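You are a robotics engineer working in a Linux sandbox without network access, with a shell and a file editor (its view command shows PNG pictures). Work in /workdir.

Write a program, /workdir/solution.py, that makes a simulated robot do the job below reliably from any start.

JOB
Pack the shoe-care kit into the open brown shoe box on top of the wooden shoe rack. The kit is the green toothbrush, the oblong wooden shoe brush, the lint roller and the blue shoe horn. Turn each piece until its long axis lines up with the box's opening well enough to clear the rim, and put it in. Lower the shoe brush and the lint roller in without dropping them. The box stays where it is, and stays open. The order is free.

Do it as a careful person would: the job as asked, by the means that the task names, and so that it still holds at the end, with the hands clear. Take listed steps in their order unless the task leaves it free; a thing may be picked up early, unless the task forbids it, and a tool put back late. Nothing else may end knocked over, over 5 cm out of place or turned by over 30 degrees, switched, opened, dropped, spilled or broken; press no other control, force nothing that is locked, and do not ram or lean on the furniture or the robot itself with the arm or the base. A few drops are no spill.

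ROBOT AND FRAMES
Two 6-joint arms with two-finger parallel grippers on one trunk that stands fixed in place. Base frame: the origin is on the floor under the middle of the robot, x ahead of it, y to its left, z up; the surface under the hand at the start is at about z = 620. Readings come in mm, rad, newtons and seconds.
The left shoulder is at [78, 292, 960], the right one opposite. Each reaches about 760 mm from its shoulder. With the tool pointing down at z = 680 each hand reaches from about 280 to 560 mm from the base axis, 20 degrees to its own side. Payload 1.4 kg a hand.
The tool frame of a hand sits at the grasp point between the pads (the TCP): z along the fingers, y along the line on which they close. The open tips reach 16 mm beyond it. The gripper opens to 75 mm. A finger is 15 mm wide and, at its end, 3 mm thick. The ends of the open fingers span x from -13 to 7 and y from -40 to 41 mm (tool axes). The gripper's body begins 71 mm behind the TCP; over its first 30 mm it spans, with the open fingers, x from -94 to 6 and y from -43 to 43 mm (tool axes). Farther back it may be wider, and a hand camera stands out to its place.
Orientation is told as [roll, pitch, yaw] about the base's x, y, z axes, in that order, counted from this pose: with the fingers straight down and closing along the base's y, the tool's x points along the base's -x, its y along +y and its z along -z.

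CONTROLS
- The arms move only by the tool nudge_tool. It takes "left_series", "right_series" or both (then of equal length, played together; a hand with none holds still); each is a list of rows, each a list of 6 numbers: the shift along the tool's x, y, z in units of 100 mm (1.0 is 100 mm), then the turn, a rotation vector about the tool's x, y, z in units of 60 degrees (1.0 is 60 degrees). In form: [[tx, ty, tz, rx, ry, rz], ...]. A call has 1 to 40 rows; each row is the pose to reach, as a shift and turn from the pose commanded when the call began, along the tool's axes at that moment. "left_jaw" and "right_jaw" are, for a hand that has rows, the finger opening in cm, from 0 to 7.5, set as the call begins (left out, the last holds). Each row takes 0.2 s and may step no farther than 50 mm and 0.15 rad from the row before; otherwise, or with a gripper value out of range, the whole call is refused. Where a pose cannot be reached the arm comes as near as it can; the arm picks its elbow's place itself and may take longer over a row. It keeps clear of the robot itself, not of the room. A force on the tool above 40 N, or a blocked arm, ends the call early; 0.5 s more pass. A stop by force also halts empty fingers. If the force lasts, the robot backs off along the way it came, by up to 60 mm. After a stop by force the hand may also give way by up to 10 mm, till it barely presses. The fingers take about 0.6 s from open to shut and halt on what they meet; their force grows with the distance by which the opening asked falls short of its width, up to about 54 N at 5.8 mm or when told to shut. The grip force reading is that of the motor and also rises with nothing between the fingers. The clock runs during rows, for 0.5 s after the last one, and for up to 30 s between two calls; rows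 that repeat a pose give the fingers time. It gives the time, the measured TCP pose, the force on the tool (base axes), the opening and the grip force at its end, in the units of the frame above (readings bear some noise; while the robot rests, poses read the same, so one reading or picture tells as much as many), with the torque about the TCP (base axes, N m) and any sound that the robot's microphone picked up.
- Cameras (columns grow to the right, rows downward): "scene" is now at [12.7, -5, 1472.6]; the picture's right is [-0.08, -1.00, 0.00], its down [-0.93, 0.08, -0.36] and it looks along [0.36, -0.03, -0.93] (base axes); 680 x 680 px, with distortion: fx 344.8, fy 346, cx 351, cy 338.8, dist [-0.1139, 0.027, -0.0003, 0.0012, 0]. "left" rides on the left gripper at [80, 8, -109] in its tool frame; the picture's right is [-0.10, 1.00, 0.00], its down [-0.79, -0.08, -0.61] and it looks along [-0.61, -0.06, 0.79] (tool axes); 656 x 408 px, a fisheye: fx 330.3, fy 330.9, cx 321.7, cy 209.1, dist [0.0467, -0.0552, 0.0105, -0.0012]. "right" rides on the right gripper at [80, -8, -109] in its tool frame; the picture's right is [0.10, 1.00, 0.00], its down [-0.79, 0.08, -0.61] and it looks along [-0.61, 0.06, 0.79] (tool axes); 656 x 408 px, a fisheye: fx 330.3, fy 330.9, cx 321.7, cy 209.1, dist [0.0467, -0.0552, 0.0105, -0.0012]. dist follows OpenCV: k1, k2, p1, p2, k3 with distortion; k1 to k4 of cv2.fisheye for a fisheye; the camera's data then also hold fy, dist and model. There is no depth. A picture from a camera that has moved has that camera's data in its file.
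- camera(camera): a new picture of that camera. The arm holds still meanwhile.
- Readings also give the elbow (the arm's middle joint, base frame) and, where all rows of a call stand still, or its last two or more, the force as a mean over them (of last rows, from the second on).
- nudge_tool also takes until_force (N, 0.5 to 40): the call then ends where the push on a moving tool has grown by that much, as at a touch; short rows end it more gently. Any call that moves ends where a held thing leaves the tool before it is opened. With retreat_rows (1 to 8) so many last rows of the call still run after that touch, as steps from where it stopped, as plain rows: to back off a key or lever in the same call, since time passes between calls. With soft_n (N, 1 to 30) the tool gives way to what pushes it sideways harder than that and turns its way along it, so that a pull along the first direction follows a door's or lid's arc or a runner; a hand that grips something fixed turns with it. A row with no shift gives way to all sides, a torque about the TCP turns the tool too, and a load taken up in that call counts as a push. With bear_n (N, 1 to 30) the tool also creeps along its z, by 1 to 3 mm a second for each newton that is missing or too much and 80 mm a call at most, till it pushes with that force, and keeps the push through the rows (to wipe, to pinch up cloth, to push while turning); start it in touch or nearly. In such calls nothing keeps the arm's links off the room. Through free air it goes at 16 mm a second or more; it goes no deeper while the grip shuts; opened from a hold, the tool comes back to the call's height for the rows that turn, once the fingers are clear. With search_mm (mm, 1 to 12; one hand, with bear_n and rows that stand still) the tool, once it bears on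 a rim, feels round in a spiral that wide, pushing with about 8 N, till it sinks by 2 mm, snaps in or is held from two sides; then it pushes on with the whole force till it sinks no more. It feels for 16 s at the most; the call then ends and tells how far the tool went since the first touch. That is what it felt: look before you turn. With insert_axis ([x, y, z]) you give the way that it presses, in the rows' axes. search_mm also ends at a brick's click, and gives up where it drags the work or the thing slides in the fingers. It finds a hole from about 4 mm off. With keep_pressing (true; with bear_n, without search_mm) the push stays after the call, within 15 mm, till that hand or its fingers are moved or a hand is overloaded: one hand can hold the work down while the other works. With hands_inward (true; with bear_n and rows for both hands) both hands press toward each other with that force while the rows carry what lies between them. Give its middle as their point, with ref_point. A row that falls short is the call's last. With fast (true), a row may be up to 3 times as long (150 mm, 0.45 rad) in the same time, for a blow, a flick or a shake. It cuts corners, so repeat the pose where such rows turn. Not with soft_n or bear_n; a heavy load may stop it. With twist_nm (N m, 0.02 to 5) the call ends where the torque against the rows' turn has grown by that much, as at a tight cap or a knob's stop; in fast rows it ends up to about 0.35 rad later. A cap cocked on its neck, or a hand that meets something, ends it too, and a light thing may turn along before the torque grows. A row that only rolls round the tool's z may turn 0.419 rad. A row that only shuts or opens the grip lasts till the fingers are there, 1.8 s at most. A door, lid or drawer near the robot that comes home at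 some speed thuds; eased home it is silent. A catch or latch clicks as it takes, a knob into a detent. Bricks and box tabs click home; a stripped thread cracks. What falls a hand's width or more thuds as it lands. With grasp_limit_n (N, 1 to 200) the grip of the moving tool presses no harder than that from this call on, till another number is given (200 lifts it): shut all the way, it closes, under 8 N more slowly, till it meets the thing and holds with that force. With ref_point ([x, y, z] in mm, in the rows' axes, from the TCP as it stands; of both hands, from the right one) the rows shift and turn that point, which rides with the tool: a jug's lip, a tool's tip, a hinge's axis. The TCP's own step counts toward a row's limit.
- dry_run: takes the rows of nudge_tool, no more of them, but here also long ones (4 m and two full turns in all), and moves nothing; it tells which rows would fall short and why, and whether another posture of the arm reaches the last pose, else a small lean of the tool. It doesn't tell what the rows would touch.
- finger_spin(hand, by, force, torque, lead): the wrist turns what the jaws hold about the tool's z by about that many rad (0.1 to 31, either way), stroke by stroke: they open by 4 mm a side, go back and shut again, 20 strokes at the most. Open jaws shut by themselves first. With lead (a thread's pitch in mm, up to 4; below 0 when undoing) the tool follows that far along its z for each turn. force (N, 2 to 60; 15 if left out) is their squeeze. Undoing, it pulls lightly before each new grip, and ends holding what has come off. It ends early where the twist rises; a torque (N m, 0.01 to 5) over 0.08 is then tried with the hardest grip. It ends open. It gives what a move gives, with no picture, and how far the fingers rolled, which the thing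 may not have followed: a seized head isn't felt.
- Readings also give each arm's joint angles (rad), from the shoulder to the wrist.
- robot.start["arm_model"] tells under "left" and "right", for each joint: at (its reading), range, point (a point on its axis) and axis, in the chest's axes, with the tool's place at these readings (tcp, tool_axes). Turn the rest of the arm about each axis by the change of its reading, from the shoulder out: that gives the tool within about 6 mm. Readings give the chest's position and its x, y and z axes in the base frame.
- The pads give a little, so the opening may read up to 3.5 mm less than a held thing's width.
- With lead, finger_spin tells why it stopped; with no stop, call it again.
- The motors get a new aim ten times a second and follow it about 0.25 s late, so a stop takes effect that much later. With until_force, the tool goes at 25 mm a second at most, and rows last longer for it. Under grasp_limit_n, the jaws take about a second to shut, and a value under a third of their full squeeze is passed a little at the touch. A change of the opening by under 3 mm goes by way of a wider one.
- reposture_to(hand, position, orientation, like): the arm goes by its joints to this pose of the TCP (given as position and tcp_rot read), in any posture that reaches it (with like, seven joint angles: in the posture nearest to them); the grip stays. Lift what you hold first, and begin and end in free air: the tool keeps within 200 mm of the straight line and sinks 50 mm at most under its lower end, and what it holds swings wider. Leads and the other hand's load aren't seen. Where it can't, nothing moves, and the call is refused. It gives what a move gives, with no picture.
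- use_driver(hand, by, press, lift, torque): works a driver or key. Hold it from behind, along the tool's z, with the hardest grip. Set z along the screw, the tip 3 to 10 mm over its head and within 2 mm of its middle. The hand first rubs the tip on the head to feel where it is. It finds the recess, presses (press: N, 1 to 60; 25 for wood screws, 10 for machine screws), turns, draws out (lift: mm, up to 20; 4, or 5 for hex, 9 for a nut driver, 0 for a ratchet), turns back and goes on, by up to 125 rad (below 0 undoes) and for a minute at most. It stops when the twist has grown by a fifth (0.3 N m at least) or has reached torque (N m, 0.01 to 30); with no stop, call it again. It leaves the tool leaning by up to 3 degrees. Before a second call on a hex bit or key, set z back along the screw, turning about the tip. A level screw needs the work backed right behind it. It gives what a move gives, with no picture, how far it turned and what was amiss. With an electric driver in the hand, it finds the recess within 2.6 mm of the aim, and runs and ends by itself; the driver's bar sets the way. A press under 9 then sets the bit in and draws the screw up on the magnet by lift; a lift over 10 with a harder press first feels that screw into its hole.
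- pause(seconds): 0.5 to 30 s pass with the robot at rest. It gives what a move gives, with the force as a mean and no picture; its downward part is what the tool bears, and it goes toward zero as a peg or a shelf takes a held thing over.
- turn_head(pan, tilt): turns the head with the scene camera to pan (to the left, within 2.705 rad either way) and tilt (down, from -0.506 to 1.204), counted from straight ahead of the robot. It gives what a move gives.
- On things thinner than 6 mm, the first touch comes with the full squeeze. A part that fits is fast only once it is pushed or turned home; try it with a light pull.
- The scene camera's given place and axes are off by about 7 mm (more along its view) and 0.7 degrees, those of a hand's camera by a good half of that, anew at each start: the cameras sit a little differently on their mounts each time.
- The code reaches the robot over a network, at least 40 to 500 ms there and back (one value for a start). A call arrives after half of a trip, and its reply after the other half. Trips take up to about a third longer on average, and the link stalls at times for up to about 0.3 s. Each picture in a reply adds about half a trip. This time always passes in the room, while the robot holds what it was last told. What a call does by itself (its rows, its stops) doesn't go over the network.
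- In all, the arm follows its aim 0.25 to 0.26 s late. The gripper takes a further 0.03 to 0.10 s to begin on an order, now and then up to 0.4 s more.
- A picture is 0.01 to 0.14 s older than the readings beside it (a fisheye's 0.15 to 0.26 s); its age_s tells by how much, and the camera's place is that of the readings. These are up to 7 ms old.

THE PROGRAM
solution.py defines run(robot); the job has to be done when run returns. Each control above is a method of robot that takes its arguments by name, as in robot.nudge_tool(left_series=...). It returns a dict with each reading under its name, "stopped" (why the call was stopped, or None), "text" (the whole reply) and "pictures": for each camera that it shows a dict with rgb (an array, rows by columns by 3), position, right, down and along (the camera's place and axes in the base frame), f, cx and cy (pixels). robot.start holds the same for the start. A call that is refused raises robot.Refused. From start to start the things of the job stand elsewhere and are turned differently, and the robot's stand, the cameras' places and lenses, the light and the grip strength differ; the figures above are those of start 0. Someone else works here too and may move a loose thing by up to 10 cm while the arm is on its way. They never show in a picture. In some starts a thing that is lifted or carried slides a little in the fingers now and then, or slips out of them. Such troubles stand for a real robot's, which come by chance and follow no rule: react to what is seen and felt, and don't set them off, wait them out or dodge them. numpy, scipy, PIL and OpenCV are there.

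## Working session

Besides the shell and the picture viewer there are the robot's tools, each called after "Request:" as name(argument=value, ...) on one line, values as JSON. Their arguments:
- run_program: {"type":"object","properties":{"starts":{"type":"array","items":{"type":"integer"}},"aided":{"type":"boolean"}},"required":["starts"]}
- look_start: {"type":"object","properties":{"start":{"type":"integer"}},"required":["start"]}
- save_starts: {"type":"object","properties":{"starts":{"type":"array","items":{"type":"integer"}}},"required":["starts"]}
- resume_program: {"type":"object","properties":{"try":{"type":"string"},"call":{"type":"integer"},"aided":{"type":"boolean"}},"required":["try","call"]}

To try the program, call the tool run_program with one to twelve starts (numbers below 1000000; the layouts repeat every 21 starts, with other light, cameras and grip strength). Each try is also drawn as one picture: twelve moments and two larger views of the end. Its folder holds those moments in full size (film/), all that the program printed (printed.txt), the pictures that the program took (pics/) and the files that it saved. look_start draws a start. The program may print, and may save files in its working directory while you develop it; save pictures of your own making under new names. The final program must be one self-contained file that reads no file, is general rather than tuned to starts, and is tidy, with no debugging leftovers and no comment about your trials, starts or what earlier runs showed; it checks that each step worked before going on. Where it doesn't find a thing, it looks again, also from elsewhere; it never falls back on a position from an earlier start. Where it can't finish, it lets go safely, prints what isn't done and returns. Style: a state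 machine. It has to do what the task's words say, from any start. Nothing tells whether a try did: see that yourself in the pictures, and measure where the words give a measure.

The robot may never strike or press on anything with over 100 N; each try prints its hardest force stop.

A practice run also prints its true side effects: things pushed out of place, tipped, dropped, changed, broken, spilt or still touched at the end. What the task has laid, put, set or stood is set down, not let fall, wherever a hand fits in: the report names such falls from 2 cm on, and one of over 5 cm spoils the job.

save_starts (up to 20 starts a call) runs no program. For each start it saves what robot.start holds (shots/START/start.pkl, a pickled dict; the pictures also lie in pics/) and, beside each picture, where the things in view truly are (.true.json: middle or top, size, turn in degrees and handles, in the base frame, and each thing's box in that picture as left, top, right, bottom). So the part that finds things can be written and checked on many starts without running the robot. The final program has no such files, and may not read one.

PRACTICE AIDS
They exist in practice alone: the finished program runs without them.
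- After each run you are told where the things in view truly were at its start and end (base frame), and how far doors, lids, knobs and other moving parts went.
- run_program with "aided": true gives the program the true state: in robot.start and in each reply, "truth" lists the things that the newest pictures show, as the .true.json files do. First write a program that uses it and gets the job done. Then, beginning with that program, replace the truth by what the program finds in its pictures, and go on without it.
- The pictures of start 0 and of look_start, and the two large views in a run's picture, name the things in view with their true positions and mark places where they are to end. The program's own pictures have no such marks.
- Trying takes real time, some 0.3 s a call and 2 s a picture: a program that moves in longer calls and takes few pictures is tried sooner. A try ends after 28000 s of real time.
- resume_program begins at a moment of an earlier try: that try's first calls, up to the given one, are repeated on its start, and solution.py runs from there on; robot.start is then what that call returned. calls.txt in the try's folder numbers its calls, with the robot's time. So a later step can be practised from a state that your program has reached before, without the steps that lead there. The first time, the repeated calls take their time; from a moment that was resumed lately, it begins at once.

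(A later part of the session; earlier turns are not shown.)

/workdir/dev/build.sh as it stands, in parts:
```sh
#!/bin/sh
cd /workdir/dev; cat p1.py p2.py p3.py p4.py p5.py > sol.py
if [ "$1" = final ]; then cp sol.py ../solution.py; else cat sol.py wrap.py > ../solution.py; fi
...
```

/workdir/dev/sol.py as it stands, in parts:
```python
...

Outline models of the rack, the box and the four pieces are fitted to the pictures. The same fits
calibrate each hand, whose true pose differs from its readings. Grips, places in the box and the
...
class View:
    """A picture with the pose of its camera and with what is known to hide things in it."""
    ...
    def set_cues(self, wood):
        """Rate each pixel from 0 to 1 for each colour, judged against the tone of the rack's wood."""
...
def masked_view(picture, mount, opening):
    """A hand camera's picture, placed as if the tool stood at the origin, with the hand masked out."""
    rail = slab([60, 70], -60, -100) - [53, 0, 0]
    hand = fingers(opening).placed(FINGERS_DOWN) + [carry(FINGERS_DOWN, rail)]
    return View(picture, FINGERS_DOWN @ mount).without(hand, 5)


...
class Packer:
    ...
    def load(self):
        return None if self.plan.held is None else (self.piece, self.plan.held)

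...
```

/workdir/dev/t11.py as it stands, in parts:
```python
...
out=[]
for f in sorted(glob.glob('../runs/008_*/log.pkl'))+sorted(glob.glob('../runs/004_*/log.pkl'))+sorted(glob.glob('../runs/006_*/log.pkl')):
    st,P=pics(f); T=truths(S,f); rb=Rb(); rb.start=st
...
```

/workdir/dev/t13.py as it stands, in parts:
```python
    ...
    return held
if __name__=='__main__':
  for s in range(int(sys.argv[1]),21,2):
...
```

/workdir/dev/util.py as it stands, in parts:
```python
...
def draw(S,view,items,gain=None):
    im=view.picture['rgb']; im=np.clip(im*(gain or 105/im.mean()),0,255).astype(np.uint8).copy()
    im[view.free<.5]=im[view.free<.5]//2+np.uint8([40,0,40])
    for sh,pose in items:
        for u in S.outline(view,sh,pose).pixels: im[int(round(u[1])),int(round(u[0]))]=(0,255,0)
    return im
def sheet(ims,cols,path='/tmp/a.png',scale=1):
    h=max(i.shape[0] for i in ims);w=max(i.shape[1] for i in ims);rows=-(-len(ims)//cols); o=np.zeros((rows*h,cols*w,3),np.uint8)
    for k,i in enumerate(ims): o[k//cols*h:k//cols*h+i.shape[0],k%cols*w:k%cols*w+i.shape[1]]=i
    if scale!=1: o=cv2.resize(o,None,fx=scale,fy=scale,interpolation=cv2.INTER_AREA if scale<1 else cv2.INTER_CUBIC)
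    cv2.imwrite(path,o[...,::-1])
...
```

View /workdir/runs/009_start1/film.png

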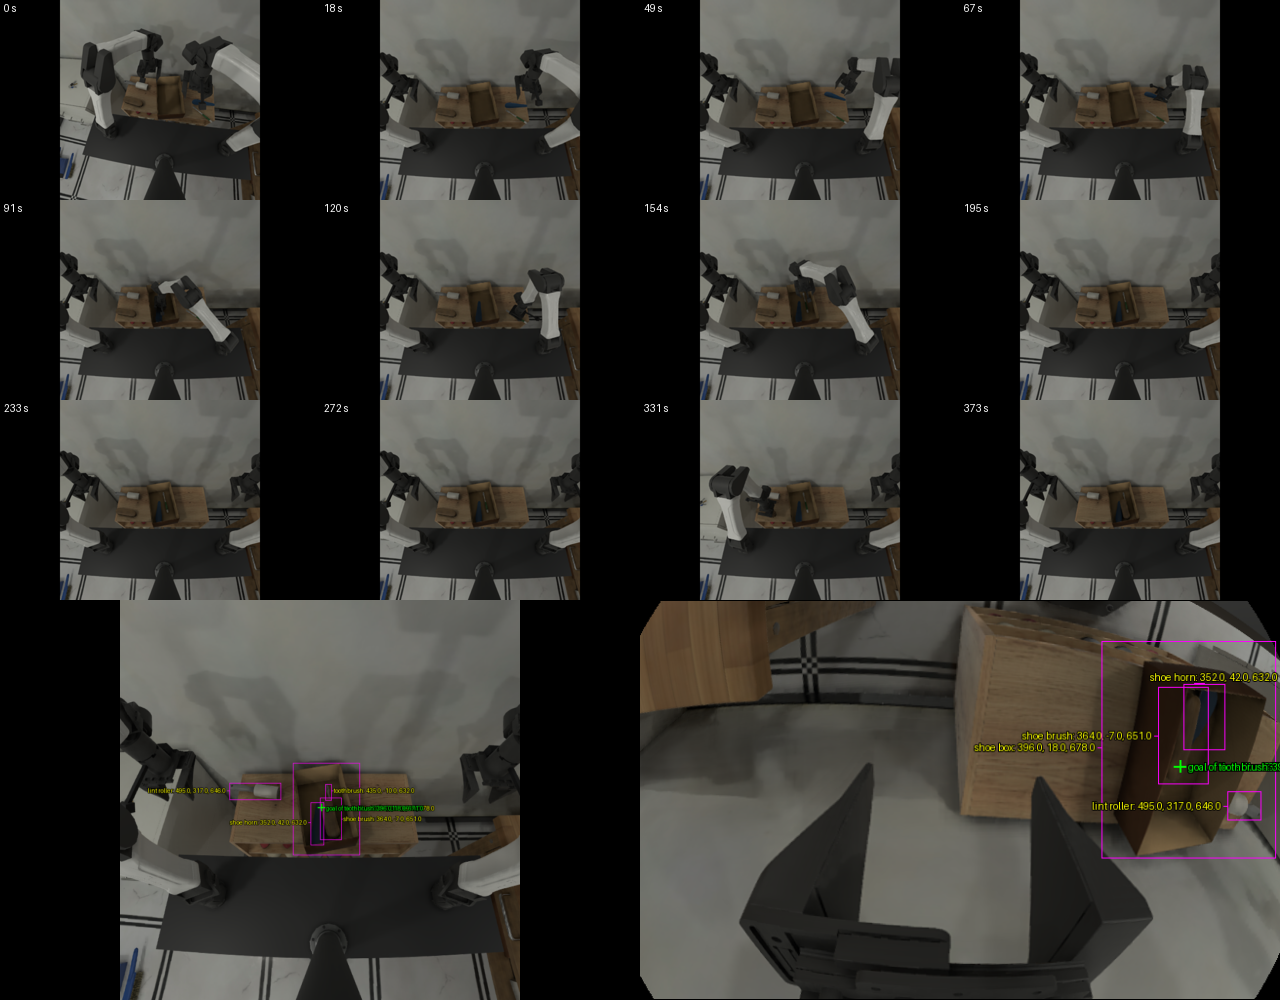

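```bash
cd /workdir/runs/009_start1; sed -n '131,185p' trace.txt | cut -c1-190; echo ...; tail -48 trace.txt | cut -c1-190
cat > /workdir/dev/vw.py <<'EOF'
# usage: vw.py RUN n1 n2 ...  : overlays of the views taken at these call numbers (or 'all')
import sys; sys.path.insert(0,'/workdir/dev')
import sol as S; from util import *
run=glob.glob('/workdir/runs/'+sys.argv[1]+'*')[0]
log=pickle.load(open(run+'/log.pkl','rb')); V=pickle.load(open(run+'/views.pkl','rb'))
SH={s.name:s for s in(S.BOX,S.BRUSH,S.ROLLER,S.HORN,S.TOOTHBRUSH)}
def view(d):
    (h,p),=log[d['n']][1]['pictures'].items()
    v=S.masked_view(p,d['mount'],d['opening']) if h!='scene' else S.View(p,d['pose'])
    v.pose=d['pose']; v.box=d['box']
    if d['wood'] is not None: v.set_cues(d['wood'])
    return h,v
if __name__=='__main__':
  ims=[]
  for d in V:
    if sys.argv[2]=='all' or str(d['n']) in sys.argv[2:]:
        h,v=view(d)
        im=draw(S,v,[(S.RACK,d['rack']),(S.BOX,d['box'])]+[(SH[k.strip('?')],p) for k,p in d['items'].items() if p is not None])
        if h=='scene': im=cv2.resize(im[170:430,130:550],(656,408),interpolation=cv2.INTER_CUBIC)
        cv2.putText(im,str(d['n']),(5,25),0,.8,(255,255,0),2); ims.append(im)
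  sheet(ims,3 if len(ims)<=12 else 5,scale=1 if len(ims)<=12 else .6)
EOF
```

```text
[74 t138]   held toothbrush  change [-0.5  0.1  0.5] [ 0.  -0.8  0.1] 0.85/0.48 [421 -17 693  11] truth [427.0, -11.0, 690.0] 11.0 tilt 7
[75 t140]   move r 1 [399 -21 681  -5  -6  10] ok err [1.1 1.9 0.2] lag [-1.4 -1.2 -3. ] w 13.9
[78 t146]   touch [399 -21 639  -5  -6  10] height 3.4 err [0.6 0.6 3.4] press 14.4 w 13.9
[78 t146] RELEASE toothbrush r lane 0 strain 0.23 grip [-31.   0.  -1.  12.] spot [ 31. -34.  -1.  -6.   1.]
[80 t148]   jaw 28 -> 27.9
[81 t150]   move r 1 [400 -18 660  -6  -6  10] ok err [ -2.2  -3.6 -10.8] lag [0.8 2.5 7.8] w 27.9
[82 t152]   move r 1 [398 -21 802  -6  -5  11] ok err [ 0.8 -0.5 -0.5] lag [-0.1  3.   8.3] w 27.9
[82 t152] CONFIRM 
[83 t154]   jaw 75 -> 74.6
[84 t154]   learn [-0.2 -0.4 -0.6] [-0.1  0.1 -0. ]
[84 t154]   view r sure rack 0.77/0.40 box 0.68/0.49 [391  12 620  11] truth [396.0, 18.0, 678.0] -169.0 tilt 0
[84 t154]   track toothbrush True [429 -16 637  11] 0.89/0.97 truth [435.0, -10.0, 632.0] 12.0 tilt 0
[84 t154] CHOOSE 
[84 t154] APPROACH lint roller l lane 1 strain 0.30 grip [-47.  10.  -1.  12.] spot [15. 29.  5.  7.  1.]
[85 t160]   jaw 75 -> 75.0
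[86 t163]   move r 2 [ 280 -410  960    0    0    0] ok err [1.2 2.7 3.1] lag [-1.3  0.2  5.2] w 74.6
[87 t167]   move l 1 [492 360 792  -3 -10 -99] ok err [-1.1  4.1  4.8] lag [ 3.9 -3.3 -3.7] w 75.0
[88 t167]   view l UNSURE rack 0.27/0.29 box 0.00/0.15 [391  12 620  11] truth [396.0, 18.0, 678.0] -169.0 tilt 0
[88 t167]   track lint roller True [ 495  315  646 -100] 0.72/1.00 truth [495.0, 317.0, 646.0] -99.0 tilt 0
[88 t167] DESCEND lint roller l lane 1 strain 0.30 grip [-47.  10.  -1.  12.] spot [15. 29.  6.  6.  0.]
[89 t170]   jaw 48 -> 47.9
[90 t171]   move l 1 [ 495  364  792   -3  -10 -100] ok err [-0.6  0.3 -1.9] lag [ 4.5 -3.7 -1.7] w 47.9
[91 t176]   move l 1 [ 495  364  691   -3  -10 -100] ok err [2.6 0.8 1.5] lag [ 1.9 -4.5 -3.2] w 47.9
[92 t176]   learn [-1.8  2.7  3. ] [ 0.3  0.5 -0.1]
[92 t176]   view l sure rack 0.50/0.26 box 0.00/0.00 [391  12 620  11] truth [396.0, 18.0, 678.0] -169.0 tilt 0
[92 t176]   track lint roller True [ 490  313  646 -101] 0.52/0.80 truth [495.0, 317.0, 646.0] -99.0 tilt 0
[94 t179]   move l 1 [ 492  361  686   -3  -10 -101] ok err [-0.2 -0.2 -1.5] lag [-3.3 -6.1 -4.5] w 47.9
[95 t182]   move l 1 [ 499  359  647   -3  -10 -101] ok err [-4.8 -0.5 -0.6] lag [ 1.5 -5.6 -3.9] w 47.9
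[96 t182]   view l UNSURE rack 0.39/0.25 box 0.00/0.00 [391  12 620  11] truth [396.0, 18.0, 678.0] -169.0 tilt 0
[96 t182]   track lint roller False [ 490  313  646 -101] 0.06/0.51 truth [495.0, 317.0, 646.0] -99.0 tilt 0
[96 t182]   search lint roller  [ 294  322  645 -173] 0.53/0.39 truth [495.0, 317.0, 646.0] -99.0 tilt 0
[96 t182] BACK_OFF 
[97 t184]   jaw 48 -> 47.9
[98 t186]   move l 1 [ 491  359  662   -3  -10 -101] ok err [ -2.5  -1.2 -10.1] lag [ 4.  -4.4  6.3] w 47.9
[99 t188]   move l 1 [ 489  358  802   -3   -9 -101] ok err [-0.  -0.6 -1.5] lag [ 4.  -3.8  7.8] w 47.9
[100 t190]   jaw 75 -> 75.0
[100 t190] CHOOSE 
[100 t190] SEARCH 
[101 t194]   move l 1 [280 410 960   0   0   0] ok err [ 1.9 -5.2  3.9] lag [2.2 1.4 4. ] w 75.0
[103 t195]   head rack [427  14 620   0] 0.78 box [393  13 620  11] 0.76 truth [396.0, 18.0, 678.0] -169.0 tilt 0
[103 t195]   search lint roller inside [414 -26 652   0] 0.16/1.00 truth [495.0, 317.0, 646.0] -99.0 tilt 0
[103 t195]   search lint roller  [495 315 646 -99] 0.78/1.00 truth [495.0, 317.0, 646.0] -99.0 tilt 0
[103 t195] CHOOSE 
[103 t195] APPROACH lint roller l lane 1 strain 0.27 grip [-51.  11.  -1.  11.] spot [16. 30.  6. 11.  2.]
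[104 t203]   jaw 75 -> 75.0
[105 t207]   move l 1 [494 368 792  -3 -11 -99] ok err [0.1 5.6 7.1] lag [ 2.1 -4.2 -3.2] w 75.0
[106 t207]   learn [-0.2 -0.5  0.3] [-0.8  0.1  0.2]
[106 t207]   view l sure rack 0.64/0.40 box 0.00/0.14 [393  13 620  11] truth [396.0, 18.0, 678.0] -169.0 tilt 0
[106 t207]   track lint roller True [ 491  313  646 -100] 0.72/1.00 truth [495.0, 317.0, 646.0] -99.0 tilt 0
[106 t207] DESCEND lint roller l lane 1 strain 0.29 grip [-53.  10.  -0.  11.] spot [15. 29.  5.  7.  1.]
[107 t209]   jaw 48 -> 47.9
[108 t210]   move l 1 [ 492  367  792   -2  -10 -100] ok err [ 1.8 -2.  -0.6] lag [ 0.4 -2.2 -2.6] w 47.9
[109 t215]   move l 1 [ 492  367  691   -2  -10 -100] ok err [-1.5 -0.4  1. ] lag [ 1.9 -1.8 -3.6] w 47.9
[110 t215]   learn [-0.3  1.1 -0.1] [ 0.  -0.  -0.1]
[110 t215]   view l sure rack 0.50/0.27 box 0.00/0.00 [393  13 620  11] truth [396.0, 18.0, 678.0] -169.0 tilt 0
...
[161 t331]   learn [ 0.2 -0.6  0.2] [ 0.2 -0.   0. ]
[161 t331]   view l sure rack 0.83/0.22 box 0.70/0.15 [393  13 620  11] truth [396.0, 18.0, 678.0] -169.0 tilt 0
[161 t331]   track shoe brush True [330 299 641  80] 0.76/0.89 truth [336.0, 303.0, 641.0] -99.0 tilt 0
[162 t332]   move l 1 [ 330  299  692   -1    0 -100] ok err [ 3.  -1.4  0.7] lag [-2.4 -2.  -1.1] w 75.0
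[163 t335]   move l 1 [ 330  298  652   -1    0 -100] ok err [-2.1  0.6 -0.1] lag [-0.3 -2.6 -1. ] w 75.0
[164 t335]   learn [ 0.1 -0.8 -0.5] [ 0.1 -0.1  0. ]
[164 t335]   view l sure rack 0.80/0.14 box 0.00/0.08 [393  14 620  11] truth [396.0, 18.0, 678.0] -169.0 tilt 0
[164 t335]   track shoe brush True [330 303 641  80] 0.66/0.73 truth [336.0, 303.0, 641.0] -99.0 tilt 0
[164 t335] GRIP 
[165 t338]   jaw 0 -> 49.1
[165 t338] LIFT 
[166 t341]   move l 1 [ 330  298  809   -1    0 -100] ok err [-4.7  0.1 -6.8] lag [ 4.4 -2.6  6. ] w 49.1
[167 t341]   learn [ 0.2  0.2 -0.1] [-0.   0.1  0.1]
[167 t341]   view l sure rack 0.50/0.27 box 0.65/0.36 [393  14 620  11] truth [396.0, 18.0, 678.0] -169.0 tilt 0
[167 t341]   held shoe brush  change [ 0.3 -0.2 -2.5] [-0.  -0.5 -0.4] 0.70/0.38 [326 304 793  81] truth [331.0, 304.0, 790.0] -100.0 tilt 1
[167 t341] CARRY 
[168 t346]   move l 1 [364 -18 809  -8  -2  11] ok err [6.7 1.6 2.5] lag [-2.4 -4.2  3.4] w 49.1
[169 t346]   learn [ 0.5  4.2 -3. ] [ 1.6 -0.4 -0.2]
[169 t346]   view l sure rack 0.79/0.46 box 0.57/0.37 [393  13 620  11] truth [396.0, 18.0, 678.0] -169.0 tilt 0
[169 t346]   held shoe brush  change [ 3.3  0.3 -0.3] [-0.  -1.4  0.2] 0.83/0.37 [ 362  -15  800 -169] truth [373.0, -10.0, 796.0] 11.0 tilt 7
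[169 t346] LOWER shoe brush l lane -1 strain 0.32 grip [-1.  0. -1. 12.] spot [-40. -25.   0.  -8.   0.]
[170 t348]   move l 1 [368 -17 808  -8  -1  11] ok err [-1.8 -0.7  0. ] lag [-0.6 -3.4  3.3] w 49.1
[171 t353]   move l 1 [368 -17 704  -8  -1  11] ok err [-3.1  0.7  0.9] lag [ 2.6 -4.2  2.5] w 49.1
[172 t353]   learn [-0.  -0.3  0.1] [ 0.2  0.1 -0.2]
[172 t353]   view l sure rack 0.71/0.25 box 0.61/0.20 [393  13 620  11] truth [396.0, 18.0, 678.0] -169.0 tilt 0
[172 t353]   held shoe brush  change [-0.9  0.2 -1.2] [ 0.  -0.4  0.1] 0.84/0.35 [ 356  -19  699 -169] truth [365.0, -14.0, 694.0] 11.0 tilt 7
[173 t355]   move l 1 [367 -17 696  -9   0  11] ok err [ 2.8 -2.5  1.6] lag [-0.1 -1.6  0.9] w 49.1
[174 t358]    STOP stopped in row 5 (left hand): the force on the tool changed by as much as was asked; the commanded pose now lies on the row's line, as far along as th [[2.2, -1.8, -0.7], 
[175 t359]    STOP stopped in row 2 (left hand): the force on the tool changed by as much as was asked; the commanded pose now lies on the row's line, as far along as th [[-1.8, 0.6, 1.9], [
[175 t359]   touch [367 -17 654  -9   0  11] height 14.0 err [-0.4  0.1 14. ] press 2.1 w 49.1
[175 t359] RELEASE shoe brush l lane -1 strain 0.32 grip [-1.  0. -1. 12.] spot [-40. -26.   0.  -9.  -0.]
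[177 t362]   jaw 63 -> 63.2
[178 t363]   move l 1 [366 -14 684 -10   0  11] ok err [-1.   0.9 -6.1] lag [ 0.8 -2.6  6.9] w 63.2
[179 t366]   move l 1 [365 -13 802  -9   1  11] ok err [-0.6  2.1 -2.7] lag [ 1.4 -4.6  9.7] w 63.1
[179 t366] CONFIRM 
[180 t367]   jaw 75 -> 75.0
[181 t367]   learn [-0.6 -0.8 -0. ] [-0.   0.3 -0. ]
[181 t367]   view l sure rack 0.77/0.37 box 0.63/0.34 [393  14 620  11] truth [396.0, 18.0, 678.0] -169.0 tilt 0
[181 t367]   track shoe brush True [ 358  -10  658 -167] 0.88/0.86 truth [364.0, -7.0, 651.0] 13.0 tilt 17
[181 t367] CHOOSE 
[181 t367] INSPECT 
[182 t371]   move l 1 [280 410 960   0   0   0] ok err [ 2.3 -4.4 12.1] lag [-0.9 -0.2 -2.4] w 75.0
[184 t372]   head rack [427  14 620   0] 0.78 box [393  12 620  11] 0.77 truth [396.0, 18.0, 678.0] -169.0 tilt 0
[184 t372]   search shoe horn  [565 289 628  82] 0.06/1.00 truth [352.0, 42.0, 632.0] 0.0 tilt 0
[184 t372]   search toothbrush  [ 292 -364  628   90] 0.11/1.00 truth [435.0, -10.0, 632.0] 12.0 tilt 1
[184 t372]   search shoe brush  [546 223 641  88] 0.56/0.65 truth [364.0, -7.0, 651.0] 13.0 tilt 17
[184 t372] Not packed: lint roller.
[184 t372] surv choo | horn desc back choo | horn OK |brush OK |oller desc back choo sear choo |oller desc back choo sear choo |oller desc back choo sear choo |oller desc back choo sear choo
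```

```bash
cd /workdir/dev; python vw.py 009_start1 88 92 96 106 110 164 167 172 181 34 44 74
```

```text
(no output)
```

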